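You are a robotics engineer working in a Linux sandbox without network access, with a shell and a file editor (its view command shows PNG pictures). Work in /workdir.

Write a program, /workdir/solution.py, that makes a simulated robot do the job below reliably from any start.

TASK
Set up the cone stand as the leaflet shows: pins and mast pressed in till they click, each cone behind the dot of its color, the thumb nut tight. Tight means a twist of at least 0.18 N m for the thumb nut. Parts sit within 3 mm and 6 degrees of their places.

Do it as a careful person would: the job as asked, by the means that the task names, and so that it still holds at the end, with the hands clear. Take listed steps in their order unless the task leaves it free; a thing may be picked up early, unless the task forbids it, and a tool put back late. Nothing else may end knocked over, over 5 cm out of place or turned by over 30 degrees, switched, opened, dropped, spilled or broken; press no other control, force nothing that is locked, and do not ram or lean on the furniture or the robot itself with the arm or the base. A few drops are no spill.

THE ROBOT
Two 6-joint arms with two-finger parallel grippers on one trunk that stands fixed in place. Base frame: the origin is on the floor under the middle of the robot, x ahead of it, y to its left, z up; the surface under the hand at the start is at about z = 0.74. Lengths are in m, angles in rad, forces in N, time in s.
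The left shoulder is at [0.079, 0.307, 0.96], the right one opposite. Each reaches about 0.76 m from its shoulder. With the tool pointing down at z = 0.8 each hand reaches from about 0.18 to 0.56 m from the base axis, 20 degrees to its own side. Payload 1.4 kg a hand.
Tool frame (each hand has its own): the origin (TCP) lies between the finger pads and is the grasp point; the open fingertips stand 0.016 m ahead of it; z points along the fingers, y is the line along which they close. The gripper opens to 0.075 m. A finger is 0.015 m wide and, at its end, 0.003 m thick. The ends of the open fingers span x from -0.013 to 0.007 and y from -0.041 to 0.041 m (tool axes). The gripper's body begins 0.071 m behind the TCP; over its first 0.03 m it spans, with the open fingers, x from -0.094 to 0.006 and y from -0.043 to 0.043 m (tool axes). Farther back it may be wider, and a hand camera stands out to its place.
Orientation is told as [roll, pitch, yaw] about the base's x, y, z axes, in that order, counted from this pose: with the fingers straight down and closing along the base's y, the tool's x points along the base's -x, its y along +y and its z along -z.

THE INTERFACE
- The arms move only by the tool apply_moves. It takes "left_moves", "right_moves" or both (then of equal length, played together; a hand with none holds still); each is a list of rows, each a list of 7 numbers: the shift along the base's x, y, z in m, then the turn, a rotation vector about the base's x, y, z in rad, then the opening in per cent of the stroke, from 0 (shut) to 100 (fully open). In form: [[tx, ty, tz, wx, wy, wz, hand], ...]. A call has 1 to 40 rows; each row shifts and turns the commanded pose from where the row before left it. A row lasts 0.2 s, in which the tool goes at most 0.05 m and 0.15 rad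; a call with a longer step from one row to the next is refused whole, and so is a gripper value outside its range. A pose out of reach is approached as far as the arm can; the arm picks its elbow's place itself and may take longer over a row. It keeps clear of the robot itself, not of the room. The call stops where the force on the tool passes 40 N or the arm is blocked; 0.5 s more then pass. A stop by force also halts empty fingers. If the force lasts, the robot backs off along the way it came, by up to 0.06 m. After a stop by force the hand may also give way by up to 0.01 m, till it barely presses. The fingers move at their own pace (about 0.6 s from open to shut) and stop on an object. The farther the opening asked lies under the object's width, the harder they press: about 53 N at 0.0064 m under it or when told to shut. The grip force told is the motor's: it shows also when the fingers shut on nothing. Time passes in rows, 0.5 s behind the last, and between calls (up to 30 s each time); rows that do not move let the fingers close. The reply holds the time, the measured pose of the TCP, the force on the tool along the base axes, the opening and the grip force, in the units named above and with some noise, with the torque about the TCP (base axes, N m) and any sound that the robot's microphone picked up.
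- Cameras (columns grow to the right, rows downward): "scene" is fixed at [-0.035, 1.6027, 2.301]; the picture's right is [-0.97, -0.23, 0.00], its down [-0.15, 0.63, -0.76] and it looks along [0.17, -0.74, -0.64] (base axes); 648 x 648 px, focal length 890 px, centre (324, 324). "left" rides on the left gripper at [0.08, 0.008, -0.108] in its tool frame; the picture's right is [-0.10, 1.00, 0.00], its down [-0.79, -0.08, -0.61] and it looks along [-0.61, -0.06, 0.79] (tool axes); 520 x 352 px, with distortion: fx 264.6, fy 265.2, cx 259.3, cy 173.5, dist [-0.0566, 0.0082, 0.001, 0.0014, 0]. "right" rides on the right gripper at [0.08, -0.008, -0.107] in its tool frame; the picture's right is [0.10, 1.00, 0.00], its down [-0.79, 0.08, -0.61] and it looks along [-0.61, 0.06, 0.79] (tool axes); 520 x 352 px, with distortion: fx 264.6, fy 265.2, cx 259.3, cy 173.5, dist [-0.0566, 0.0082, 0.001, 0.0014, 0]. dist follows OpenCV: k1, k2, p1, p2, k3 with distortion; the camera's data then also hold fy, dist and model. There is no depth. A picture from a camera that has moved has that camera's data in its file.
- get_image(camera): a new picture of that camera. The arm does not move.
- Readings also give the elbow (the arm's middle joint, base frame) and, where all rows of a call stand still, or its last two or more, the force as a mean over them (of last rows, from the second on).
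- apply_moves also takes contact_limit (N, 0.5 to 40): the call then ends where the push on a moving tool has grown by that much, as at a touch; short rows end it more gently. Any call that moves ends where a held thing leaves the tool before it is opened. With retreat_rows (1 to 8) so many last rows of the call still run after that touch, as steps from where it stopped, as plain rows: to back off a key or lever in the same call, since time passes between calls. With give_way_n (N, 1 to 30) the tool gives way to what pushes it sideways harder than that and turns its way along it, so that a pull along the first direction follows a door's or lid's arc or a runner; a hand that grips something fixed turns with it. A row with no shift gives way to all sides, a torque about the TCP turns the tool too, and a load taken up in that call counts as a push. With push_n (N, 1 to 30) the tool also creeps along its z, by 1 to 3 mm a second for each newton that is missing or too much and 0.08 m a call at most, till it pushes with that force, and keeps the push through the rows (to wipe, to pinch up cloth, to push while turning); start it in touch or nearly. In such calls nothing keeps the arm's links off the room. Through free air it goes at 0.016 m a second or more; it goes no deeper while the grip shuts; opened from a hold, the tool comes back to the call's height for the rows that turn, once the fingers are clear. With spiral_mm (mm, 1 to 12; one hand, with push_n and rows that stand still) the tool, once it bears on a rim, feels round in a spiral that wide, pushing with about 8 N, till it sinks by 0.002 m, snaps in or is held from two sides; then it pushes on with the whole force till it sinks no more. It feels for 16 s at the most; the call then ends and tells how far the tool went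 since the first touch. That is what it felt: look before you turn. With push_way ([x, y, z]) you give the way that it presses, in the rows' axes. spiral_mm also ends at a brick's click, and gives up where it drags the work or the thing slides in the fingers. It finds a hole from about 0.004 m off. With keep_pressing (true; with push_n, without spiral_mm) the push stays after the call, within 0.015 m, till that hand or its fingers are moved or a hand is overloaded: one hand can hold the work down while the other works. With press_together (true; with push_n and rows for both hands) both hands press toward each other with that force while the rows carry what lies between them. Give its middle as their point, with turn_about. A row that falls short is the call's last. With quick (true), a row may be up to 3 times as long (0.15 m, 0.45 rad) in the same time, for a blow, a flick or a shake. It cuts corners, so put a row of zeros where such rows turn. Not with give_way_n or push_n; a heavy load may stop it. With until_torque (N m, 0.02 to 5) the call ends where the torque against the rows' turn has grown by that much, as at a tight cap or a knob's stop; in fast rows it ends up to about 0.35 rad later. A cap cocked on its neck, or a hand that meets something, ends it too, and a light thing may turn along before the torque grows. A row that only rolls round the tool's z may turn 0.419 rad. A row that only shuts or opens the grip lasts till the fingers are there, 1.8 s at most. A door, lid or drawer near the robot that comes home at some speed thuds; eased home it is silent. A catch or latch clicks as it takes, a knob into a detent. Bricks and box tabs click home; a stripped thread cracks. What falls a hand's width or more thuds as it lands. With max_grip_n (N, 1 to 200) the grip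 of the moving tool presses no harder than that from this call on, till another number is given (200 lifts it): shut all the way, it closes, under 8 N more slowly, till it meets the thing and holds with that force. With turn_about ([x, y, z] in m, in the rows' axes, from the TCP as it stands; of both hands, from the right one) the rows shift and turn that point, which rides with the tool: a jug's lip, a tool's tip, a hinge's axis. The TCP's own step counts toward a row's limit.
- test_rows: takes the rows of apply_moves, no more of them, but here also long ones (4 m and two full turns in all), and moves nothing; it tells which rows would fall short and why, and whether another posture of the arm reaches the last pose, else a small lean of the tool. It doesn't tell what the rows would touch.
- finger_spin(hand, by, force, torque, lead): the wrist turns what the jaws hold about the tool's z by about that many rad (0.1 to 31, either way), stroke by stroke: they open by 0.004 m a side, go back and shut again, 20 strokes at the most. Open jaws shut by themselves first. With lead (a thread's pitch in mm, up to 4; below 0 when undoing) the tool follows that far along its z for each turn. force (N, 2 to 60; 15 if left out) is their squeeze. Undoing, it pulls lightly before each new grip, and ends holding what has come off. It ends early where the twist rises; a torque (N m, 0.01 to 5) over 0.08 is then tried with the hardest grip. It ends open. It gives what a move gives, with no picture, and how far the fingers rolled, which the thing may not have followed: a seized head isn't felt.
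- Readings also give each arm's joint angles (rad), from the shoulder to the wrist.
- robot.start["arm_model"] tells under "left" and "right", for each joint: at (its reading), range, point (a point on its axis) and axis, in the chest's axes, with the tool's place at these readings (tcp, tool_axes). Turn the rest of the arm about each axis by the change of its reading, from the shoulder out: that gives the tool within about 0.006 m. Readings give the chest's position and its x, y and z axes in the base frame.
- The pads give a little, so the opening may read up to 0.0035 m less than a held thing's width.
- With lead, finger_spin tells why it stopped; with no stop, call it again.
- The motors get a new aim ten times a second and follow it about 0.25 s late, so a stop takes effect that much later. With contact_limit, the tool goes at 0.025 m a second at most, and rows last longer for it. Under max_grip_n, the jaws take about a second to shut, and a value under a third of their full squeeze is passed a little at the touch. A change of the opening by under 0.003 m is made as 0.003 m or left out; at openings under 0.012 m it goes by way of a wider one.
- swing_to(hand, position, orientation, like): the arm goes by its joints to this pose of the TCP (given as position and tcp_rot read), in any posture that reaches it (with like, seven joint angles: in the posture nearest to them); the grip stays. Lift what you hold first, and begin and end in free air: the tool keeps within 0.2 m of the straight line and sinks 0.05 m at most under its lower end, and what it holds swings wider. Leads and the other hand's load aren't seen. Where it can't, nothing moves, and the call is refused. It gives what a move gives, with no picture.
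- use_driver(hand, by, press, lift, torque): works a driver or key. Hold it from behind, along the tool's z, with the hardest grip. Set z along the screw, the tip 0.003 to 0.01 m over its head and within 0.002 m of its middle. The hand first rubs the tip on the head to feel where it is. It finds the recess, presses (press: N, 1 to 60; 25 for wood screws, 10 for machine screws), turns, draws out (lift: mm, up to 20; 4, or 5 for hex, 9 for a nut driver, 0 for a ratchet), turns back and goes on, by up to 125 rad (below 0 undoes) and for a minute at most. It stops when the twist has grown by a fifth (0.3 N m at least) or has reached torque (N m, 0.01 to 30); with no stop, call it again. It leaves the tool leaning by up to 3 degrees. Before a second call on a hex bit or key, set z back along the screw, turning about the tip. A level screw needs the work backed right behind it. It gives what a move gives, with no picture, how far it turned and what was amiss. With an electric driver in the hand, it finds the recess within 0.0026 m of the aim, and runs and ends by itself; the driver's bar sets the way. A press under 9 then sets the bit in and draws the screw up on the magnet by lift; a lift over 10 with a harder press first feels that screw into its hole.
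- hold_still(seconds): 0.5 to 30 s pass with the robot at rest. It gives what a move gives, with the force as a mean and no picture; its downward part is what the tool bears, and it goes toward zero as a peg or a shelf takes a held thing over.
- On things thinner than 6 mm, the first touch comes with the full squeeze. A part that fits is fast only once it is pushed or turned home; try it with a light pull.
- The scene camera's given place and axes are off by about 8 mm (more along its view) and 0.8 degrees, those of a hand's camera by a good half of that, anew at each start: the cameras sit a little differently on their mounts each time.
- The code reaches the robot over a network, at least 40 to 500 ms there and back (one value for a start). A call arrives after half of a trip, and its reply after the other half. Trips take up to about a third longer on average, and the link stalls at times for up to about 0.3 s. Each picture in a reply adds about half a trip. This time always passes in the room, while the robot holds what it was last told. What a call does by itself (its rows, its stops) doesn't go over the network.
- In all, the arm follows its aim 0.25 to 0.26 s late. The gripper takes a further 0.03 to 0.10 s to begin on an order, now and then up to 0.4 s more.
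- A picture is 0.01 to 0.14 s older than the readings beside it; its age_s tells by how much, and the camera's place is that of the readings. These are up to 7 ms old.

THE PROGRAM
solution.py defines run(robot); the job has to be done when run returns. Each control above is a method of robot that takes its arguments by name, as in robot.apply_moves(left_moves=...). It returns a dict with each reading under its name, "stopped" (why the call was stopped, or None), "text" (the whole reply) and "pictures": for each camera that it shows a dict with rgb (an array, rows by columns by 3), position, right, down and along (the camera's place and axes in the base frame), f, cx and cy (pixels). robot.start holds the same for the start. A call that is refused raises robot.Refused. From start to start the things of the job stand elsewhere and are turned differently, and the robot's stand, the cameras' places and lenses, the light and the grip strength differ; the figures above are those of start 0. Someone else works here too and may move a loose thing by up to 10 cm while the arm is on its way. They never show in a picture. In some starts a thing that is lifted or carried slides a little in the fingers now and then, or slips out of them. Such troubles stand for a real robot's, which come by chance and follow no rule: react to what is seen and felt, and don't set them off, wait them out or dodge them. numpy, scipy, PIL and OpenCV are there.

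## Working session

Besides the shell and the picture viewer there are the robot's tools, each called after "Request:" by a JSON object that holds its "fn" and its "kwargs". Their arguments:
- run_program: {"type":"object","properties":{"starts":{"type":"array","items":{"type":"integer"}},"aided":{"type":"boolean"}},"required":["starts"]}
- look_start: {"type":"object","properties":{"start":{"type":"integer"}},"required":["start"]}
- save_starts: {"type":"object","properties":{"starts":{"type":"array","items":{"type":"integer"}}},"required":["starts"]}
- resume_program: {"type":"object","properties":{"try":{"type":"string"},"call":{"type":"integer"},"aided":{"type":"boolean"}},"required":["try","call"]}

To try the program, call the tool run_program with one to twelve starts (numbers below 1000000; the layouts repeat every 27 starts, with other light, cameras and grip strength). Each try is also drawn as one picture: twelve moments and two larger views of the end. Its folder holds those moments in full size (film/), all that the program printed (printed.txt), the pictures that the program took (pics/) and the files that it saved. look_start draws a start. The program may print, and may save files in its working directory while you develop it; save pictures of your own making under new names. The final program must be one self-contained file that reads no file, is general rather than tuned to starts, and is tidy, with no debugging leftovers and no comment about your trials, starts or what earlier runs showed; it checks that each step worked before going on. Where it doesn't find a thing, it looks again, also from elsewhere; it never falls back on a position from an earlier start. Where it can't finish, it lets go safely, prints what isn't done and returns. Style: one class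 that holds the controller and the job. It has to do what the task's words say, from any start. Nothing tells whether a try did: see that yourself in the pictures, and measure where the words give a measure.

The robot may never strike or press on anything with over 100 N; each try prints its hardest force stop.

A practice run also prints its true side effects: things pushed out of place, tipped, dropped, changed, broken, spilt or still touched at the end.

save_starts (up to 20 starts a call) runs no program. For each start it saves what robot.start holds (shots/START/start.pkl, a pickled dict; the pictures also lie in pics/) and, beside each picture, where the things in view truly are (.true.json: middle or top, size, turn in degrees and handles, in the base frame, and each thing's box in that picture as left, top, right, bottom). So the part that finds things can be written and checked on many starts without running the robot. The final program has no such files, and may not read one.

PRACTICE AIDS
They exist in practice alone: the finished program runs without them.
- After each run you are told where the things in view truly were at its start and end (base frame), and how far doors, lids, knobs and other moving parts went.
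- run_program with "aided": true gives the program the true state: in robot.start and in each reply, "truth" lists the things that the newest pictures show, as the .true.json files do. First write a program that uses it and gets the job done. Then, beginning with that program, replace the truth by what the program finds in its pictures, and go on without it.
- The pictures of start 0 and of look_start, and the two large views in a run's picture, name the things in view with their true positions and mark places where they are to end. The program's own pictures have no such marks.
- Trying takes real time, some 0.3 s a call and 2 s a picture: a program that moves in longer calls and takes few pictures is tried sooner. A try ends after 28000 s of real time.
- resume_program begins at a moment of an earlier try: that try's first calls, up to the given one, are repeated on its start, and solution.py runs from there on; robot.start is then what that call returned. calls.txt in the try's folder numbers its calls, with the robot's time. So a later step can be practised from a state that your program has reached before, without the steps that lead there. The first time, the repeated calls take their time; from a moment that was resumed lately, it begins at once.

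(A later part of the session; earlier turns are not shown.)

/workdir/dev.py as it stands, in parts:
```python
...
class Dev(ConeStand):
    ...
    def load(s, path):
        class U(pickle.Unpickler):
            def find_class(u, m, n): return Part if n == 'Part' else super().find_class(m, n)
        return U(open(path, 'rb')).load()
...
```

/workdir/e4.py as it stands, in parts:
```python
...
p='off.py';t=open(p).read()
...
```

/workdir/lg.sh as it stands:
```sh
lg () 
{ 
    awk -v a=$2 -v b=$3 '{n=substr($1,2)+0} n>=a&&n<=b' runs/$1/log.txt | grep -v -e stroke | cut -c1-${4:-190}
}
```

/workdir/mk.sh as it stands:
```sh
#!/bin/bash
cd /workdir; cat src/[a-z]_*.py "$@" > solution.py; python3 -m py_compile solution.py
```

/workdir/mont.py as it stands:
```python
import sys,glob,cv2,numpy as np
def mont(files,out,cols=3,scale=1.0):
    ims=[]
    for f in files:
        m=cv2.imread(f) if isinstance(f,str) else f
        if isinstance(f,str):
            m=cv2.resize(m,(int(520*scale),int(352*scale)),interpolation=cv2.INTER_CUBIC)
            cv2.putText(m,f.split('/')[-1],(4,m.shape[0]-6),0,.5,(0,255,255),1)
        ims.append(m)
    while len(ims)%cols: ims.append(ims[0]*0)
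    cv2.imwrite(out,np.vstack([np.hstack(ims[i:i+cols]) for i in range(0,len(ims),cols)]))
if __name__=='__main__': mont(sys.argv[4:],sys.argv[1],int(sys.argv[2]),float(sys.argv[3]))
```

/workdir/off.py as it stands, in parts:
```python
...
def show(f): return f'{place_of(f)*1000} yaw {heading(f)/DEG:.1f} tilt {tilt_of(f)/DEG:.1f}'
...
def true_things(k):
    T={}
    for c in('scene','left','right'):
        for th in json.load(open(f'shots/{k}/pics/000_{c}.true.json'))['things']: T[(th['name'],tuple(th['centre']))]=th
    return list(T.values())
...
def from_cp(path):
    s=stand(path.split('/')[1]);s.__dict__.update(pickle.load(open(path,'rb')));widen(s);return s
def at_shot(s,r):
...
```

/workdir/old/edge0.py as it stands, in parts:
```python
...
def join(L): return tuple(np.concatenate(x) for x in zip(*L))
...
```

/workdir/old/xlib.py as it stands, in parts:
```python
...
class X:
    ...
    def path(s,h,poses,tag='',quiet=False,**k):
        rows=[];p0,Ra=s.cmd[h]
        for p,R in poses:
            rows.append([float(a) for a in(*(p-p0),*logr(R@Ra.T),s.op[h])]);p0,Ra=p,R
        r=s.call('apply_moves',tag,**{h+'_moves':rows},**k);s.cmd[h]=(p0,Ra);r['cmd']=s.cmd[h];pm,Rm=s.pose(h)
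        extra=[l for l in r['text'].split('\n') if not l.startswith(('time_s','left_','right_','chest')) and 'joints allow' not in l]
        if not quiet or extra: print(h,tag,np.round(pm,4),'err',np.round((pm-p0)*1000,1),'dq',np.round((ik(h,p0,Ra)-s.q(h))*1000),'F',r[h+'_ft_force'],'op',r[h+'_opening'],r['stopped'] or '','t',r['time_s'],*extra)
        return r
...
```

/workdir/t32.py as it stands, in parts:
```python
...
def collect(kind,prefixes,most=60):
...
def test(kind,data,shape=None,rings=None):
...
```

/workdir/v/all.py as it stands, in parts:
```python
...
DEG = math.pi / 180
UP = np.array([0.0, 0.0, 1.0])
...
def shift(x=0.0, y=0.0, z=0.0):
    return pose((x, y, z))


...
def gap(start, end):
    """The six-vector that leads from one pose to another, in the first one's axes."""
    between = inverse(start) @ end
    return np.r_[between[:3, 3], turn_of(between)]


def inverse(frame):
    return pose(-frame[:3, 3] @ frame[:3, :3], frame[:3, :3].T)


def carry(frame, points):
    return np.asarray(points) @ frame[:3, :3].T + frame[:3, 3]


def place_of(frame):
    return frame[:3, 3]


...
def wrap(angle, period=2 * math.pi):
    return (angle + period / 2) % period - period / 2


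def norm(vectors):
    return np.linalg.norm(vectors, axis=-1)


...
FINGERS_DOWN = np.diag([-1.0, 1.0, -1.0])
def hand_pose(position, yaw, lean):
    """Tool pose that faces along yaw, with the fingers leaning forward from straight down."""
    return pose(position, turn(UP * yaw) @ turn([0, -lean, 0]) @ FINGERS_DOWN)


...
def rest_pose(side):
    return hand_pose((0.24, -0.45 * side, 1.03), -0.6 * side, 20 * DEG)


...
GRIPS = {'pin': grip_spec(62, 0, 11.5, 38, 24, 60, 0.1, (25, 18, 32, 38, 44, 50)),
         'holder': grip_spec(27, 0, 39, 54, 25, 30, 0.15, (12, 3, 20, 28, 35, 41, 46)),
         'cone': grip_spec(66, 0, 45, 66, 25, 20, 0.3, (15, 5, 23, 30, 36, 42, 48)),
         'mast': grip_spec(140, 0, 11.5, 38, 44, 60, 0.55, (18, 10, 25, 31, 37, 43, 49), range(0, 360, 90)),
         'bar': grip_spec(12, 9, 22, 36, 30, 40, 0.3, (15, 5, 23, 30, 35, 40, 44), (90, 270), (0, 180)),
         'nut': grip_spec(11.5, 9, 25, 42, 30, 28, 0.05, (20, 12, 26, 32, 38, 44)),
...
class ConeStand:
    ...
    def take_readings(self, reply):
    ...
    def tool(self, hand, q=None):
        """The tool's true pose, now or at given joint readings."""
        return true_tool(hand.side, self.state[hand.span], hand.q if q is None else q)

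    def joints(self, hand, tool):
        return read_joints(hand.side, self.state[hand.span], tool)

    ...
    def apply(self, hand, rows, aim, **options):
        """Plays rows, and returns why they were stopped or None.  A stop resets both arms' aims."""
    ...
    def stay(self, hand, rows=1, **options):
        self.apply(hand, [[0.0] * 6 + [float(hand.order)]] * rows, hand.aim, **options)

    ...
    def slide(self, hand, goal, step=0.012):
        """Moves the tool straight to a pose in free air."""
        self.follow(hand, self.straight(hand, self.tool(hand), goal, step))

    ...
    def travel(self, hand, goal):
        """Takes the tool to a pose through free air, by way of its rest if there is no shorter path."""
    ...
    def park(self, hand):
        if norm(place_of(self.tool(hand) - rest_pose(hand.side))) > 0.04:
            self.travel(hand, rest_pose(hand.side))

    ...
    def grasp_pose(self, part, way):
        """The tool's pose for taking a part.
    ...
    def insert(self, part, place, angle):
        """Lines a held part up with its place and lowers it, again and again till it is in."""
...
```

```bash
cd /workdir && . lg.sh; lg 028_start3 131 145 170; grep " bar  " runs/028_start{3,6}/log.txt; lg 028_start16 333 346 170; lg 028_start7 266 271; cat t17.py; python3 vw.py "028_start3:[135,136] 028_start16:[338,340,342] 028_start7:[270]" 1 0 0 3
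```

```text
[132 t240] confirm mast [0.7, 0.88] [-0.   0.1  0.3  0.2 -0.   0.1]
[132 t240]   placed True ERR [-0.1 -0.7  0. ] tilt 0.0/0
[132 t240] checkpoint 02_bar call 132 cpu 31
[132 t240] GRASP bar  right az 90 lean 23 follow 1 roll 17 ease 0.05 [ 324.2 -253.   742.8] yaw -89.7 tilt 21.2
[136 t252]   fit sight bar 0.97 d [ 3.6  0.2 -0.3] z 742.5 tilt 22.9
[136 t252] TROUBLE RuntimeError('there is no room to take the bar that way') ['fit_next:2158', 'take:1800', 'hold:1793', 'grasp:2305', 'grasp:1778', 'sight:1837']
[136 t252] recover
[143 t263] TROUBLE RuntimeError('there is no way to take the bar') ['fit_next:2158', 'take:1799']
[143 t263] recover
runs/028_start3/log.txt:[65 t128]   bar  [ 324.2 -253.   742.8] yaw -89.7 tilt 21.2
runs/028_start3/log.txt:[132 t240] GRASP bar  right az 90 lean 23 follow 1 roll 17 ease 0.05 [ 324.2 -253.   742.8] yaw -89.7 tilt 21.2
runs/028_start6/log.txt:[67 t147]   bar  [ 212.5 -386.4  745.2] yaw 11.3 tilt 31.4
[334 t700] confirm mast [0.52, 0.9] [-0.1 -0.3 -1.2 -0.2  0.4  4.9]
[334 t700]   placed True ERR [0. 0. 0.] tilt 0.0/0
[334 t700] checkpoint 03_bar call 334 cpu 93
[334 t700] GRASP bar  left az 270 lean 40 follow 1 roll 0 ease 0.63 [ 260.  -173.5  740.9] yaw -0.6 tilt 1.1
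[338 t712]   fit sight bar 0.96 d [-3.3 -5.  -0.5] z 740.4 tilt 6.4
[340 t715]   fit sight bar 0.94 d [-0.  -0.5 -0.3] z 740.1 tilt 5.5
[342 t717]   fit sight bar 0.88 d [1.7 1.1 0.7] z 740.8 tilt 0.5
[345 t723] TROUBLE RuntimeError('the fingers did not close on the bar') ['fit_next:2158', 'take:1800', 'hold:1793', 'grasp:2305', 'grasp:1788']
[266 t466] confirm nut [0.91, 0.81] [-0.3  0.3 -0.1 -0.3  0.6 -1. ]
[266 t466]   placed False ERR [-0.   0.  -0.3] tilt 0.0/0
[266 t466] checkpoint 04_nut call 266 cpu 55
[266 t466] REFIT nut
[266 t466] GRASP nut  right az 22 lean 20 follow 1 roll 0 ease 0.37 [ 400.5 -132.7  945.2] yaw 0.4 tilt 0.0
[270 t478]   fit check_surroundings cone None
[270 t478] TROUBLE RuntimeError('the cone has been moved') ['fit_next:2152', 'refit:2331', 'refit:1857', 'hold:1793', 'grasp:2305', 'grasp:1778', 'sight:1828', 'check_surroundings:1472']
[270 t478] recover
from off import *
# why can a part not be taken?  t17.py "[(start, kind, x, y)]"
def why(s,part,leans=None):
    spec=GRIPS[part.kind];rows=[]
    near=[p for p in s.parts if p is not part and p.frame is not None and not (p.kind in ORDER and ORDER.index(p.kind)<ORDER.index(part.kind))]
    groups={'trunk':TRUNK[:1],'post':TRUNK[1:],'clutter':s.clutter or [floor(.6)]}
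    for p in near: groups[p.kind]=groups.get(p.kind,[])+blocks_of(p)
    for hand,lean,az,roll,follow in itertools.product(s.hands,leans or spec.leans,spec.azimuths,(0,-9,9,-17,17,-25,25),(1,.5,0)):
        if (roll and follow!=1) or (follow!=1 and tilt_of(part.frame)<5*DEG): continue
        way=Record(azimuth=az*DEG,lean=lean*DEG,follow=follow,roll=roll*DEG);tool=s.grasp_pose(part,way)
        tools=[tool, shift(z=spec.lift) @ tool, tool @ shift(z=-0.045), tool @ shift(z=-0.09)];qs=[s.joints(hand,t) for t in tools]
        jr=[joint_room(q) for q in qs]
        if min(jr)<-.1: continue
        c={k:[clearance(s.balls(hand,q,spec.wide,False),g) for q in qs] for k,g in groups.items()}
        k=min(c,key=lambda k:min(c[k]));sc=min(min(jr)/.2,min(c[k])/.015);q=qs[int(np.argmin(jr))]
        j=int(np.argmin(np.r_[q-JOINT_LOW,JOINT_HIGH-q,(q[2]-.4)/3]))
        rows.append((sc-abs(roll)/100,f'{hand.name} lean {lean} az {az} roll {roll} f {follow} room {np.round(jr,2).tolist()} j{j} {k} {np.array(c[k])*1000}'))
    for r in sorted(rows,reverse=True)[:6]: print(f'   {r[0]:.2f}',r[1])
for k,kind,x,y in eval(sys.argv[1]):
    s=load_sv(k) if os.path.exists(f'v/sv_start{k}.pkl') else true_stand(k)
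    part=min([p for p in s.parts if p.kind==kind],key=lambda p:norm(p.frame[:2,3]-(x/1000,y/1000)));print(k,kind,show(part.frame),part.frame[:3,2]*10)
    why(s,part,eval(sys.argv[2]) if len(sys.argv)>2 else None)
```

View /workdir/v/a.png

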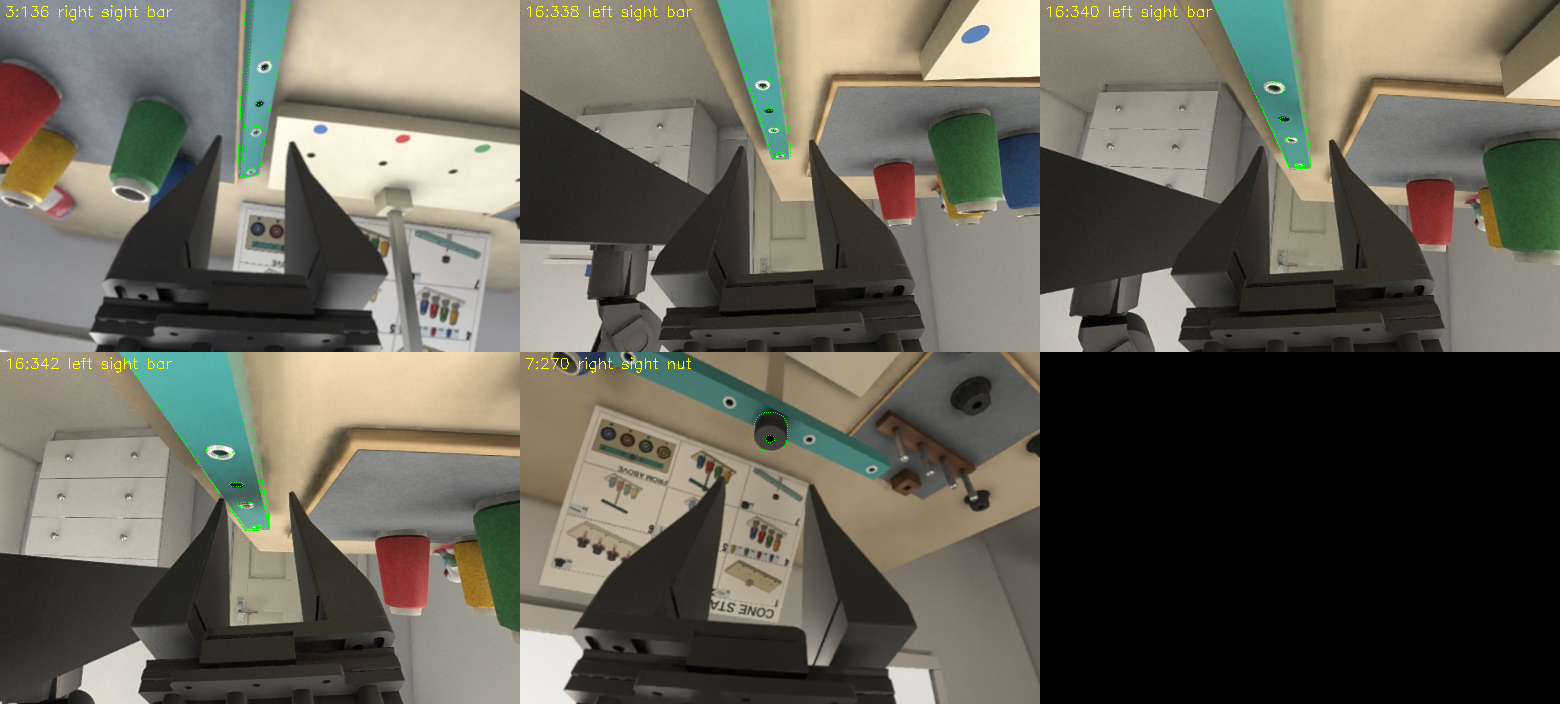

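```bash
cd /workdir && python3 - <<'EOF'
from off import *
for k in range(27):
    T=true_things(k);b=[t for t in T if 'stand base' in t['name']][0];o=[]
    for t in T:
        x,y,z=t['centre'];r=math.hypot(x-.06,abs(y)-.3)
        if 'bar' in t['name']: o.insert(0,f"bar {x*1000:.0f},{y*1000:.0f} yaw {wrap(t['yaw']+90,180):.0f} t{t['tilt']} r{r*1000:.0f}")
        elif ('holder' in t['name'] or 'nut' in t['name'] or 'thread cone' in t['name']) and (r>.575 or r<.19 or t['tilt']>14 ): o.append(f"{t['name'].split()[-1][:4]} {x*1000:.0f},{y*1000:.0f} t{t['tilt']} r{r*1000:.0f}")
    print(k,f"base {b['centre'][0]*1000:.0f},{b['centre'][1]*1000:.0f} |",' | '.join(o))
EOF
```

```text
0 base 456,-80 | bar 304,-442 yaw 5 t0 r282 | hold 272,222 t18 r226
1 base 493,-142 | bar 370,-453 yaw 1 t0 r346 | hold 628,99 t11 r603
2 base 432,64 | bar 275,-132 yaw 9 t14 r273
3 base 406,-80 | bar 328,-249 yaw -90 t24 r273 | hold 378,391 t15 r331
4 base 404,60 | bar 293,-321 yaw 8 t0 r234 | hold 225,417 t17 r202 | hold 210,331 t10 r153
5 base 417,-26 | bar 238,-242 yaw -1 t0 r187 | hold 218,396 t13 r185
6 base 406,20 | bar 213,-387 yaw 11 t32 r176
7 base 456,-130 | bar 309,-442 yaw -7 t0 r287
8 base 453,20 | bar 327,-308 yaw 20 t0 r267
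9 base 436,-27 | bar 323,-437 yaw -3 t0 r297 | hold 686,305 t0 r626
10 base 414,6 | bar 234,-98 yaw 16 t3 r267
11 base 385,-30 | bar 266,-345 yaw 0 t0 r211 | hold 208,267 t10 r152
12 base 496,20 | bar 306,-376 yaw -1 t0 r257
13 base 551,-37 | bar 359,-323 yaw -1 t0 r300 | hold 667,273 t10 r608
14 base 557,-89 | bar 379,-337 yaw 14 t9 r321 | cone 622,-458 t0 r584
15 base 567,-76 | bar 433,-500 yaw -12 t0 r423 | hold 743,249 t0 r685 | cone 638,-281 t0 r578
16 base 430,13 | bar 261,-172 yaw 0 t0 r238
17 base 488,-86 | bar 339,-229 yaw -8 t3 r288
18 base 500,27 | bar 388,-213 yaw 0 t0 r339
19 base 570,-73 | bar 378,-454 yaw 0 t0 r353 | hold 702,40 t0 r693
20 base 560,-27 | bar 449,-394 yaw -4 t0 r400
21 base 502,76 | bar 416,-237 yaw -89 t0 r362 | hold 601,607 t0 r622 | hold 598,507 t0 r576
22 base 392,-76 | bar 222,-339 yaw -2 t0 r167 | hold 210,184 t10 r190
23 base 515,15 | bar 348,-270 yaw 22 t0 r290
24 base 404,-32 | bar 286,-346 yaw -4 t0 r231
25 base 470,-85 | bar 316,-409 yaw 7 t0 r278 | hold 662,247 t0 r604
26 base 416,-29 | bar 215,-273 yaw 6 t15 r157 | hold 223,291 t14 r163
```

```bash
cd /workdir && python3 - <<'EOF'
from off import *
ims=[]
for k in (13,15,19,9,21,25):
    m=cv2.imread(f'shots/{k}/pics/000_scene.png')[170:520,130:560];m=cv2.resize(m,None,fx=1.2,fy=1.2);cv2.putText(m,str(k),(4,20),0,.7,(0,255,255),2);ims.append(m)
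    T=true_things(k);print(k,[(t['name'].split()[-1][:4],*[round(v*1000) for v in t['centre'][:2]]) for t in T if t['centre'][1]>-.05 and t['centre'][0]>.45 and 'pin' not in t['name'].split()[-1]])
mont(ims,'v/a.png',3)
EOF
```

```text
13 [('base', 551, -37), ('hold', 527, 444), ('hold', 667, 273), ('mast', 616, 305), ('nut', 592, 208)]
15 [('hold', 507, 468), ('hold', 463, 241), ('hold', 743, 249), ('hold', 471, 125), ('mast', 616, 265), ('nut', 594, 164)]
19 [('hold', 452, 162), ('hold', 702, 40), ('mast', 616, 265), ('nut', 611, 165)]
9 [('hold', 686, 305), ('mast', 516, 315), ('nut', 524, 213)]
21 [('base', 502, 76), ('hold', 601, 607), ('hold', 598, 507), ('mast', 566, 415), ('nut', 561, 315)]
25 [('hold', 662, 247), ('mast', 506, 273), ('nut', 484, 159)]
```

View /workdir/v/a.png

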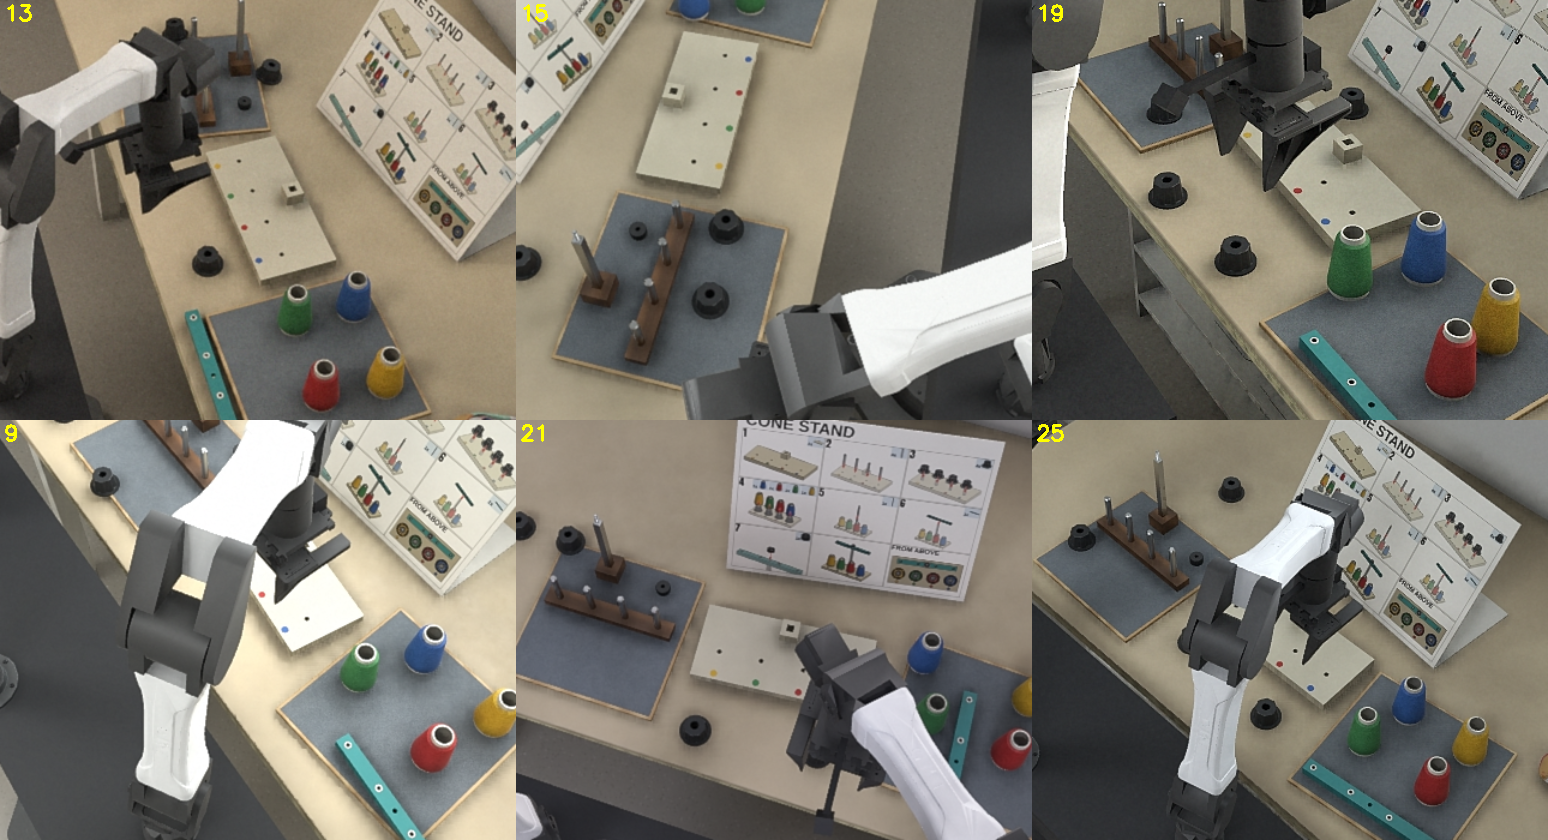

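```bash
cd /workdir && cat > t35.py <<'EOF'
from off import *
# offset of the part across the fingers (tool y) and others at the three sights
rows=[]
for run in sorted(os.listdir('runs')):
  if not run.startswith(tuple(sys.argv[1].split(','))) or not os.path.exists(f'runs/{run}/log.pkl'): continue
  L=pickle.load(open(f'runs/{run}/log.pkl','rb'))['shots'];seq=[]
  for r in L:
    if not r['tag'].startswith('sight'): seq=[];continue
    kind=r['tag'].split()[1];sp=GRIPS[kind]
    c=[carry(inverse(r['tool'])@p['frame'],UP*sp.height)-(0,0,sp.ahead+(.09,.04,0)[len(seq)%3]) for p in r['parts'] if p['kind']==kind and p['frame'] is not None]
    seq.append(min(c,key=norm)*1000)
    if len(seq)==3:
        rows.append(np.ravel(seq))
        if abs(seq[2][1])>4 or norm(seq[2])>7: print(run,r['n'],kind,*seq)
        seq=[]
R=np.array(rows);print(len(R),'sd',R.std(0),'mean',R.mean(0),'corr y',np.corrcoef(R[:,4],R[:,7])[0,1].round(2))
EOF
python3 t35.py 027,028; grep -h -e "confirm nut" -e "confirm bar" runs/028*/log.txt | cut -c1-100
```

```text
027_start1 93 mast [-2.5 -4.1 -4.8] [5.3 0.8 0.9] [ 1.2 -4.8  1.2]
028_start16 174 mast [ -5.5   3.4 -11.6] [ -7.1   0.7 -16.9] [ -3.9  -2.8 -12. ]
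028_start16 342 bar [-2.1 -6.2 -8.8] [12.3 -6.8 -5.5] [23.2 -8.2 -0.6]
028_start8 141 bar [ 1.  -5.2  0.2] [-1.1  5.3 -2.1] [-2.1  4.1  0.5]
99 sd [2.8 2.4 2.5 2.8 1.9 2.4 2.8 1.5 1.7] mean [-0.7 -0.6 -0.1 -0.2  0.3 -0.2  0.4 -0.1  0.4] corr y 0.51
[199 t342] confirm bar [0.91, 0.81] [ 1.3 -0.1 -0.5 -0.1 -1.2 -0.5]
[240 t401] confirm nut [0.95, 0.98] [ 0.1 -0.2 -0.1 -0.3  0.3 -0.2]
[194 t360] confirm bar [0.87, 0.82] [ 0.5  0.  -0.1 -0.1 -2.3 -0.3]
[217 t402]   fit confirm nut 0.78 d [ 0.6  0.1 -1.7] z 746.3 tilt 1.2
[150 t308] confirm bar [0.84, 0.84] [ 1.4 -0.1 -0.   0.  -0.5  0.1]
[293 t659] confirm nut [0.82] [ 0.6 -0.4 -0.1 -0.   1.1 -0.2]
[200 t356] confirm bar [0.92, 0.83] [ 0.3 -0.2 -0.  -0.   0.9 -0.2]
[334 t655] confirm nut [0.75] [ 0.3  0.   0.6 -0.2  0.2 -0.3]
[89 t151]   fit confirm bar 0.98 d [1.9 0.2 1.3] z 749.3 tilt 0.6
[227 t371]   fit confirm bar 0.94 d [3.6 0.1 0.6] z 748.6 tilt 1.1
[266 t439] confirm bar [0.84, 0.82] [ 0.9 -0.7  1.4 -0.1 -0.3 -0.1]
[287 t480]   fit confirm nut 0.92 d [-0.7  1.1 -3. ] z 737.0 tilt 0.9
[419 t771] confirm nut [0.87] [ 0.8 -0.8 -0.7  0.1  1.2 -0.9]
[224 t433] confirm bar [0.88, 0.88] [-0.2  0.  -0.4  0.2  0.2 -0.1]
[288 t551] confirm nut [0.78, 0.76] [-0.   0.1 -0.1 -0.1  0.4  0.9]
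[406 t850] confirm nut [0.91] [ 0.8 -0.1 -0.8  0.1  0.6  0.7]
[130 t255]   fit confirm bar 0.97 d [-1.2 -1.2 -0.2] z 747.8 tilt 0.4
[203 t410] confirm bar [0.92, 0.86] [ 1.1 -0.  -0.1 -0.1 -0.   0.2]
[199 t372] confirm bar [0.89, 0.81] [ 1.  -0.3 -0.4 -0.  -1.5 -0.5]
[266 t466] confirm nut [0.91, 0.81] [-0.3  0.3 -0.1 -0.3  0.6 -1. ]
[377 t739] confirm nut [0.73] [ 0.6  0.1 -0.2 -0.3  0.5 -0.3]
[182 t332] confirm bar [0.94, 0.84] [ 0.1  0.1 -0.7  0.2  0.8  0.1]
```

```bash
cd /workdir && python3 - <<'EOF'
from off import *
L=load('028_start16');s=from_cp('runs/028_start16/cp_03_bar.pkl');h=s.hands[0]
print(h.sag*1000,h.lag*1000)
np.set_printoptions(precision=3)
for n,name,d in L['calls']:
    if 336<=n<=345 and 'left_position' in d: print(n,d['left_position'],np.delete(d['left_joint angles'],2),d['left_ft_force'],d['left_opening'])
p=s.bar;way=Record(azimuth=270*DEG,lean=40*DEG,follow=1,roll=0)
for r in L['shots']:
    if r['n'] in(338,340,342):
        at_shot(s,r);print(r['n'],show(p.frame),*[s.joints(h,s.grasp_pose(p,way)@shift(z=-b)) for b in [{338:.09,340:.04,342:0}[r['n']]]],r['q'])
EOF
tail -12 runs/028_start16/calls.txt | cut -c1-200
```

```text
[  6.    5.4 -45.2  84.8  58.5 -39.1] [ 6.6 13.   6.3  6.4 12.6  7.5]
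336 [0.4514, 0.0053, 0.9376] [0.675 0.679 1.087 1.019 1.82  0.658] [0.7, 0.4, -2.3] 0.0362
337 [0.266, -0.1261, 0.8286] [ 1.026  0.571  1.803  0.19   1.182 -0.464] [-1.2, 1.4, 0.7] 0.0362
339 [0.265, -0.1685, 0.7983] [ 1.047  0.756  1.646  0.136  1.122 -0.394] [0.0, 1.9, 1.5] 0.0362
341 [0.2627, -0.199, 0.7789] [ 1.086  0.859  1.564  0.061  1.152 -0.358] [1.5, 1.2, 5.6] 0.0362
343 [0.2615, -0.2021, 0.7822] [ 1.121  0.829  1.614 -0.002  1.246 -0.387] [2.9, -4.0, 0.1] 0.0362
344 [0.2615, -0.1993, 0.7827] [ 1.121  0.817  1.641 -0.024  1.253 -0.387] [3.8, -4.2, -0.9] 0.0362
345 [0.2612, -0.199, 0.7826] [ 1.121  0.815  1.644 -0.026  1.255 -0.391] [0.7, -0.7, -0.3] 0.0
338 [ 259.981 -173.532  740.933] yaw -0.6 tilt 1.1 [ 1.045  0.481  1.96   0.04   1.209 -0.457] [ 1.026  0.571  1.803  0.19   1.182 -0.464]
340 [ 256.659 -178.535  740.401] yaw -0.6 tilt 6.4 [ 1.047  0.693  1.798  0.004  1.126 -0.389] [ 1.047  0.756  1.646  0.136  1.122 -0.394]
342 [ 256.636 -179.069  740.079] yaw -0.5 tilt 5.5 [ 1.09   0.824  1.702 -0.05   1.164 -0.359] [ 1.086  0.859  1.564  0.061  1.152 -0.358]
334 701.1 s get_image
335 705.6 s apply_moves
336 706.8 s apply_moves
337 712.4 s apply_moves
338 712.7 s get_image
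339 714.8 s apply_moves
340 715.1 s get_image
341 717.3 s apply_moves
342 717.6 s get_image
343 719.2 s apply_moves
344 720.5 s apply_moves
345 722.9 s apply_moves
```

```bash
cd /workdir && python3 - <<'EOF'
import re,glob,numpy as np
np.set_printoptions(precision=0,suppress=True,linewidth=200)
for f in sorted(glob.glob('runs/028*/log.txt')):
    S=np.array([[float(v) for v in m.split()] for m in re.findall(r'sag \[([^\]]*)\]',open(f).read())])
    print(f[5:17],len(S),np.median(S,0),S.min(0),S.max(0))
EOF
grep stroke runs/028_start16/log.txt | awk 'NR%4==0' | cut -c1-140 | head -24
```

```text
028_start0/l 25 [-1. -7.  2. -3. -1.  0.] [ -4. -16.  -4. -12.  -7.  -3.] [ 1. -0. 16.  0.  4.  4.]
028_start1/l 17 [-1. -3. -4. -0.  0.  2.] [ -4.  -9. -13.  -5.  -3.  -2.] [-0.  4.  3.  4.  4.  6.]
028_start10/ 15 [-0. -7.  5. -8.  0.  0.] [ -3. -11.  -4. -14.  -4.  -2.] [ 2. -3. 18. -2.  7.  6.]
028_start12/ 18 [-0. -2. -5.  1. -1.  1.] [ -1.  -5. -18.  -4.  -4.  -2.] [ 3.  5.  2. 12.  3.  4.]
028_start14/ 22 [-1. -4. -1. -1. -3. -1.] [ -3.  -6.  -7. -11.  -7.  -6.] [3. 2. 7. 2. 1. 5.]
028_start16/ 82 [  7.   6. -22.  71.  62. -45.] [-29. -19. -39.  -2.  49. -87.] [ 13.  95.  62. 264. 181. -40.]
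028_start20/ 21 [-1. -6.  3. -3.  0.  2.] [ -4.  -8.  -2. -11.  -6.  -5.] [ 2. -2. 10.  1.  3.  4.]
028_start3/l 8 [-1. -8.  3. -6.  2.  0.] [ -2. -10.  -0. -11.   0.  -1.] [-0. -4.  7. -1.  3.  1.]
028_start4/l 27 [ 2. -1. -2. -5.  1.  2.] [ -5.  -8.  -6. -11.  -3.  -2.] [ 5.  4. 15. -1.  5.  5.]
028_start6/l 5 [-4. -4.  7. -8. -0. -2.] [ -5.  -6.   6. -11.  -1.  -4.] [-4. -3. 10. -7.  0. -1.]
028_start7/l 34 [ -0.   1. -11.   5.  -0.   1.] [ -2. -10. -18. -15.  -4.  -2.] [ 5.  7.  9. 12.  4.  6.]
028_start8/l 21 [-0. -6.  7. -5. -1.  1.] [ -1. -22. -22. -18.  -3.  -5.] [ 1.  4. 25. 14.  0.  3.]
[98 t213]     stroke [ 13.7 -18.1  10.7  -2.9  -2.6  -0.1] sag [ -1.5  33.4  -5.   90.8  74.4 -59.6] lag [ 3.7  6.7 16.   5.   5.   9.8]
[106 t232]     stroke [ 10.9 -17.3  10.7  -2.5  -2.3  -0.2] sag [-11.3  57.8  20.5 150.8 105.8 -71.1] lag [ 5.6  6.5 16.   5.   5.  12.1]
[114 t250]     stroke [ 12.4 -11.    8.   -1.9  -1.9   0.2] sag [-12.6  72.   44.6 207.2 113.3 -76.5] lag [ 5.9  6.5 16.   5.   5.  12.8]
[122 t268]     stroke [ 10.2 -10.2   7.6  -1.7  -1.9   0.1] sag [-15.8  94.6  60.6 263.5 121.4 -86.8] lag [ 6.5  6.5 16.   5.   5.  12.8]
[133 t292]     stroke [-28.4  -3.5 -12.3  -0.2   4.7  -1.3] sag [-29.3  60.4  34.9 216.2 181.4 -75.5] lag [ 9.2 13.4 10.5 14.4  5.  10.5]
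[152 t341]     stroke [-8.9 31.9  4.1  4.8  1.2  0.2] sag [  7.6   3.6  -3.  129.2  86.4 -51.1] lag [ 6.9 11.  13.9 16.  16.  10.3]
[157 t351]     stroke [-8.5 11.2  2.8  1.3  1.1  0. ] sag [ 12.4   9.8   0.8  69.2  54.1 -51.6] lag [ 5.9 12.2 14.7 16.  16.  10.4]
[185 t400]     stroke [-5.2 -1.7 -1.8 -1.3  1.5  0. ] sag [  8.1 -18.8  44.9  -2.3  56.9 -42.6] lag [ 7.  17.8 13.  13.  14.3  7.9]
[193 t416]     stroke [-5.  -3.6 -0.4 -0.5  1.2  0.4] sag [  5.6  12.7  -3.7  55.8  66.4 -48.6] lag [ 7.5 11.5  5.   5.  12.3  9.1]
[201 t434]     stroke [ 3.1  2.7 -1.3  0.6 -0.3 -0. ] sag [  5.5  10.3  -6.7  55.5  58.  -43.8] lag [ 7.5 12.   5.   6.4 14.   8.2]
[209 t451]     stroke [ 0.7  0.9 -4.7  0.3 -0.2  0.3] sag [  8.1   6.2 -24.3  67.5  58.1 -44.2] lag [ 7.  12.8  5.   5.  14.   8.3]
[221 t475]     stroke [ 1.6 -0.7 -0.2 -0.1 -0.  -0.2] sag [  7.8   6.5 -34.9  74.5  63.1 -44.2] lag [ 7.  12.7  5.1  5.2 13.   8.3]
[229 t493]     stroke [-1.2  0.3 -3.1  0.2  0.  -0.1] sag [  5.8   1.9 -29.2  71.6  62.  -45. ] lag [ 7.4 13.7  6.2  5.8 13.2  8.4]
[237 t510]     stroke [ 0.5 -0.2 -1.8  0.3  0.2  0.2] sag [  9.2  -2.6 -29.5  71.   63.  -45.3] lag [ 6.7 14.6  6.1  5.9 13.   8.5]
[248 t531]     stroke [-0.3 -1.1 -0.8 -0.   0.1 -0.1] sag [  7.5   1.6 -31.4  71.1  60.3 -45.2] lag [ 7.1 13.7  5.8  5.9 13.6  8.4]
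[256 t548]     stroke [ 1.2  2.3 -2.8  0.2 -0.3  0. ] sag [  6.5  -0.8 -33.2  70.3  61.  -44.3] lag [ 7.3 14.2  5.4  6.1 13.4  8.3]
[268 t575]     stroke [-1.2  0.2  1.5 -0.1 -0.  -0.1] sag [  6.3   0.2 -30.3  69.1  59.2 -45. ] lag [ 7.3 14.   6.   6.3 13.8  8.4]
[280 t596]     stroke [ 0.1  1.4 -4.2  0.3  0.1 -0.1] sag [  8.4   0.8 -29.6  72.3  64.3 -42.8] lag [ 6.9 13.9  6.1  5.7 12.8  8. ]
[296 t629]     stroke [ 0.7  1.3 -2.8  0.2 -0.4  0.2] sag [  6.7  -3.4 -26.3  68.1  62.9 -43.8] lag [ 7.2 14.7  6.8  6.5 13.   8.2]
[304 t646]     stroke [-0.5  0.   2.4  0.   0.2  0. ] sag [  8.4  -2.2 -25.8  66.5  62.8 -43.8] lag [ 6.9 14.5  6.9  6.8 13.1  8.2]
```

```bash
cd /workdir && cat > x6.py <<'EOF'
def run(robot):
    s = Dev(robot); np.set_printoptions(precision=1)
    for h in s.hands:
        s.slide(h, shift(z=1.01 - s.tool(h)[2, 3]) @ s.tool(h), 0.03)
        for goal in (rest_pose(h.side), hand_pose((0.42, -0.2 * h.side, 1.0), 0.4 * h.side, 35 * DEG)):
            s.travel(h, goal); s.stay(h, 2)
            print(h.name, 'before', gap(h.aim, h.read) * 1000)
            aim = h.aim
            s.apply(h, [[0.008, 0, 0.005, 0.06, 0, 0, 100]] + [[0] * 6 + [100]] * 2, aim)
            print('  offset', gap(h.aim, h.read) * 1000); t = s.robot.t
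            r = s.robot.swing_to(hand=h.name, position=place_of(aim).tolist(), orientation=Rotation.from_matrix(aim[:3, :3] @ FINGERS_DOWN).as_euler('xyz').tolist(), like=np.insert(h.q, 2, 0).tolist())
            s.take_readings(r); print('  swung', gap(h.aim, h.read) * 1000, f'{s.robot.t - t:.1f}s', r['stopped'], [l for l in r['text'].split('\n') if not l.startswith(('left_', 'right_', 'chest'))])
            s.stay(h, 3); print('  still', gap(h.aim, h.read) * 1000)
        s.park(h)
EOF
./mk.sh dev.py x6.py
```

```text
(no output)
```

Request:
{"fn": "run_program", "kwargs": {"starts": [15], "aided": true}}

```text
start 15: the program ran to its end; ended at 38 s after 24 calls; force stops 0; side effects: none; picture: runs/029_start15/film.png
truly, at the start (base frame, m): cone stand base middle [0.567, -0.076, 0.762], turned -88.0 degrees; cone holder middle [0.507, 0.468, 0.755], turned 81.0 degrees; yellow thread cone middle [0.62, -0.428, 0.791], turned 114.0 degrees; cone holder middle [0.463, 0.241, 0.763], turned -9.0 degrees; green thread cone middle [0.545, -0.318, 0.791], turned -93.0 degrees; cone holder middle [0.743, 0.249, 0.755], turned 92.0 degrees; red thread cone middle [0.527, -0.452, 0.791], turned -93.0 degrees; cone holder middle [0.471, 0.125, 0.763], turned -109.0 degrees; blue thread cone middle [0.638, -0.281, 0.791], turned 125.0 degrees; thread guide bar middle [0.433, -0.5, 0.756], turned 78.0 degrees; spool pin middle [0.536, 0.325, 0.793], turned -90.0 degrees; spool pin middle [0.536, 0.265, 0.793], turned -90.0 degrees; spool pin middle [0.536, 0.205, 0.793], turned -90.0 degrees; spool pin middle [0.536, 0.145, 0.793], turned -90.0 degrees; square mast middle [0.616, 0.265, 0.843], turned -90.0 degrees; thumb nut middle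 [0.594, 0.164, 0.755], turned 119.0 degrees
truly, at the end (base frame, m): cone stand base middle [0.567, -0.076, 0.762], turned -88.0 degrees; cone holder middle [0.507, 0.468, 0.755], turned 81.0 degrees; yellow thread cone middle [0.62, -0.428, 0.791], turned 114.0 degrees; cone holder middle [0.463, 0.241, 0.763], turned -9.0 degrees; green thread cone middle [0.545, -0.318, 0.791], turned -93.0 degrees; cone holder middle [0.743, 0.249, 0.755], turned 92.0 degrees; red thread cone middle [0.527, -0.452, 0.791], turned -93.0 degrees; cone holder middle [0.471, 0.125, 0.763], turned -109.0 degrees; blue thread cone middle [0.638, -0.281, 0.791], turned 125.0 degrees; thread guide bar middle [0.433, -0.5, 0.756], turned 78.0 degrees; spool pin middle [0.536, 0.325, 0.793], turned -90.0 degrees; spool pin middle [0.536, 0.265, 0.793], turned -90.0 degrees; spool pin middle [0.536, 0.205, 0.793], turned -90.0 degrees; spool pin middle [0.536, 0.145, 0.793], turned -90.0 degrees; square mast middle [0.616, 0.265, 0.843], turned -90.0 degrees; thumb nut middle [0.594, 0.164, 0.755], turned 119.0 degrees
left before [ 0.3 -0.2 -0.1 -5.1 11.7 11.1]
  offset [ -5.2  -4.8  -0.2 -40.6 -13.6  22.2]
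  swung [ -3.2   0.3  -1.   -9.  -11.3   1. ] 1.0s None ['time_s: 6.8']
  still [ -3.1   0.4  -1.1  -9.  -11.3   1. ]
left before [ 5.4 -2.5 -2.8 -6.1 10.9 -3.6]
  offset [ -8.5   0.9  -1.5 -38.   15.2  25.5]
  swung [ 1.5  0.4  3.  -2.4 20.9  4.7] 0.9s None ['time_s: 14.3']
  still [ 1.8  0.5  3.1 -3.5 22.9  3. ]
right before [ 1.2  1.5  0.5  6.  14.4  3.1]
  offset [ -7.8   4.8  -0.6 -34.8  29.   15.1]
  swung [ 0.2  1.9 -0.5 -7.8 10.3  8.8] 0.9s None ['time_s: 25.4']
  still [ 0.3  2.  -0.4 -8.8 12.3  8.8]
right before [ 5.9 -1.2  0.   6.5 15.2 11.1]
  offset [ -6.2  -1.8  -0.1 -42.2 -16.8  29.9]
  swung [-2.3 -0.7  1.5 -3.7 -0.9  7.8] 0.9s None ['time_s: 33.0']
  still [-2.1 -0.4  1.6 -5.7 -0.9  7.8]
```

```bash
cd /workdir && cat > t33.py <<'EOF'
from t32 import *
D=collect('holder',('027','028'));print(len(D))
test('holder',D)
for f,fh,a,b,h,ring in ((25.8,3.7,21.2,17.6,30,6.7),(25.8,3.7,20.6,17.1,30,6.7),(25.8,3.5,20.6,17.1,29.3,6.7),(26,3,20.8,17.3,29.5,6.7),(25.6,4,20.8,17.3,29.5,6.5)): test('holder',D,[(0,0,f,f,0,fh),(0,0,a,b,fh,h)],[(0,ring,1)])
for k in ('bar','mast'): test(k,collect(k,('028',),36))
EOF
python3 t33.py; python3 t31.py holder 027,028 3 60 15 | tail -12
```

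```text
18
None None share 0.94 tilt 0.8 | 1.5 sd 0.5 | 1.1 sd 0.6 | 0.5 sd 0.8
[(0, 0, 25.8, 25.8, 0, 3.7), (0, 0, 21.2, 17.6, 3.7, 30)] [(0, 6.7, 1)] share 0.84 tilt 1.3 | 0.1 sd 0.8 | -2.2 sd 1.0 | -5.2 sd 1.7
[(0, 0, 25.8, 25.8, 0, 3.7), (0, 0, 20.6, 17.1, 3.7, 30)] [(0, 6.7, 1)] share 0.88 tilt 1.3 | -0.1 sd 0.6 | -2.4 sd 1.1 | -5.8 sd 1.5
[(0, 0, 25.8, 25.8, 0, 3.5), (0, 0, 20.6, 17.1, 3.5, 29.3)] [(0, 6.7, 1)] share 0.92 tilt 0.9 | -2.3 sd 0.6 | -4.3 sd 0.9 | -7.0 sd 1.1
[(0, 0, 26, 26, 0, 3), (0, 0, 20.8, 17.3, 3, 29.5)] [(0, 6.7, 1)] share 0.91 tilt 1.1 | -1.1 sd 0.7 | -3.1 sd 1.0 | -5.4 sd 1.1
[(0, 0, 25.6, 25.6, 0, 4), (0, 0, 20.8, 17.3, 4, 29.5)] [(0, 6.5, 1)] share 0.90 tilt 0.9 | -1.6 sd 0.6 | -3.7 sd 0.8 | -6.1 sd 1.1
None None share 0.90 tilt 0.7 | 0.9 sd 2.1 | 1.6 sd 1.3 | 0.8 sd 3.4
None None share 0.86 tilt 0.3 | nan sd nan | nan sd nan | -2.8 sd 0.0
numpy/_core/fromnumeric.py:3860: RuntimeWarning: Mean of empty slice.
  return _methods._mean(a, axis=axis, dtype=dtype,
numpy/_core/_methods.py:144: RuntimeWarning: invalid value encountered in scalar divide
  ret = ret.dtype.type(ret / rcount)
numpy/_core/_methods.py:222: RuntimeWarning: Degrees of freedom <= 0 for slice
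  ret = _var(a, axis=axis, dtype=dtype, out=out, ddof=ddof,
numpy/_core/_methods.py:180: RuntimeWarning: invalid value encountered in divide
  arrmean = um.true_divide(arrmean, div, out=arrmean,
numpy/_core/_methods.py:214: RuntimeWarning: invalid value encountered in scalar divide
  ret = ret.dtype.type(ret / rcount)
Traceback (most recent call last):
  File "/workdir/t31.py", line 11, in <module>
    sh=at_shot(s,r);P=[p for p in tparts(r['truth']) if p.kind==kind and p.tilt==0]
  File "/workdir/off.py", line 99, in at_shot
    sh=toshot(s,r);sh.hand.cream=r['cream'];return sh
  File "/workdir/off.py", line 19, in toshot
    sh=make_shot(dict(rgb=r['rgb'],f=r['f'][0],fy=r['f'][1],cx=r['c'][0],cy=r['c'][1],dist=r['lens']),np.eye(4));sh.hand=h;sh.q=r['q'];sh.opening=r['opening'];o=s.other(h);oq=r.get('oq');oq=s.joints(o,r['other']) if oq is None else oq;o.q=oq;o.opening=r.get('oo',.075);sh.other=(o,oq,o.opening);s.mark_gripper(sh);sh.rec=r
                          ~^^^^^^^
  File "/workdir/shots.py", line 6, in __missing__
    return (cv2.imread(s['path']) if s['path'] else cv2.imdecode(s['jpg'],1))[...,::-1].copy()
                                                    ~~~~~~~~~~~~^^^^^^^^^^^^
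cv2.error: OpenCV(4.12.0) /io/opencv/modules/imgcodecs/src/loadsave.cpp:1266: error: (-215:Assertion failed) !buf.empty() in function 'imdecode_'
```

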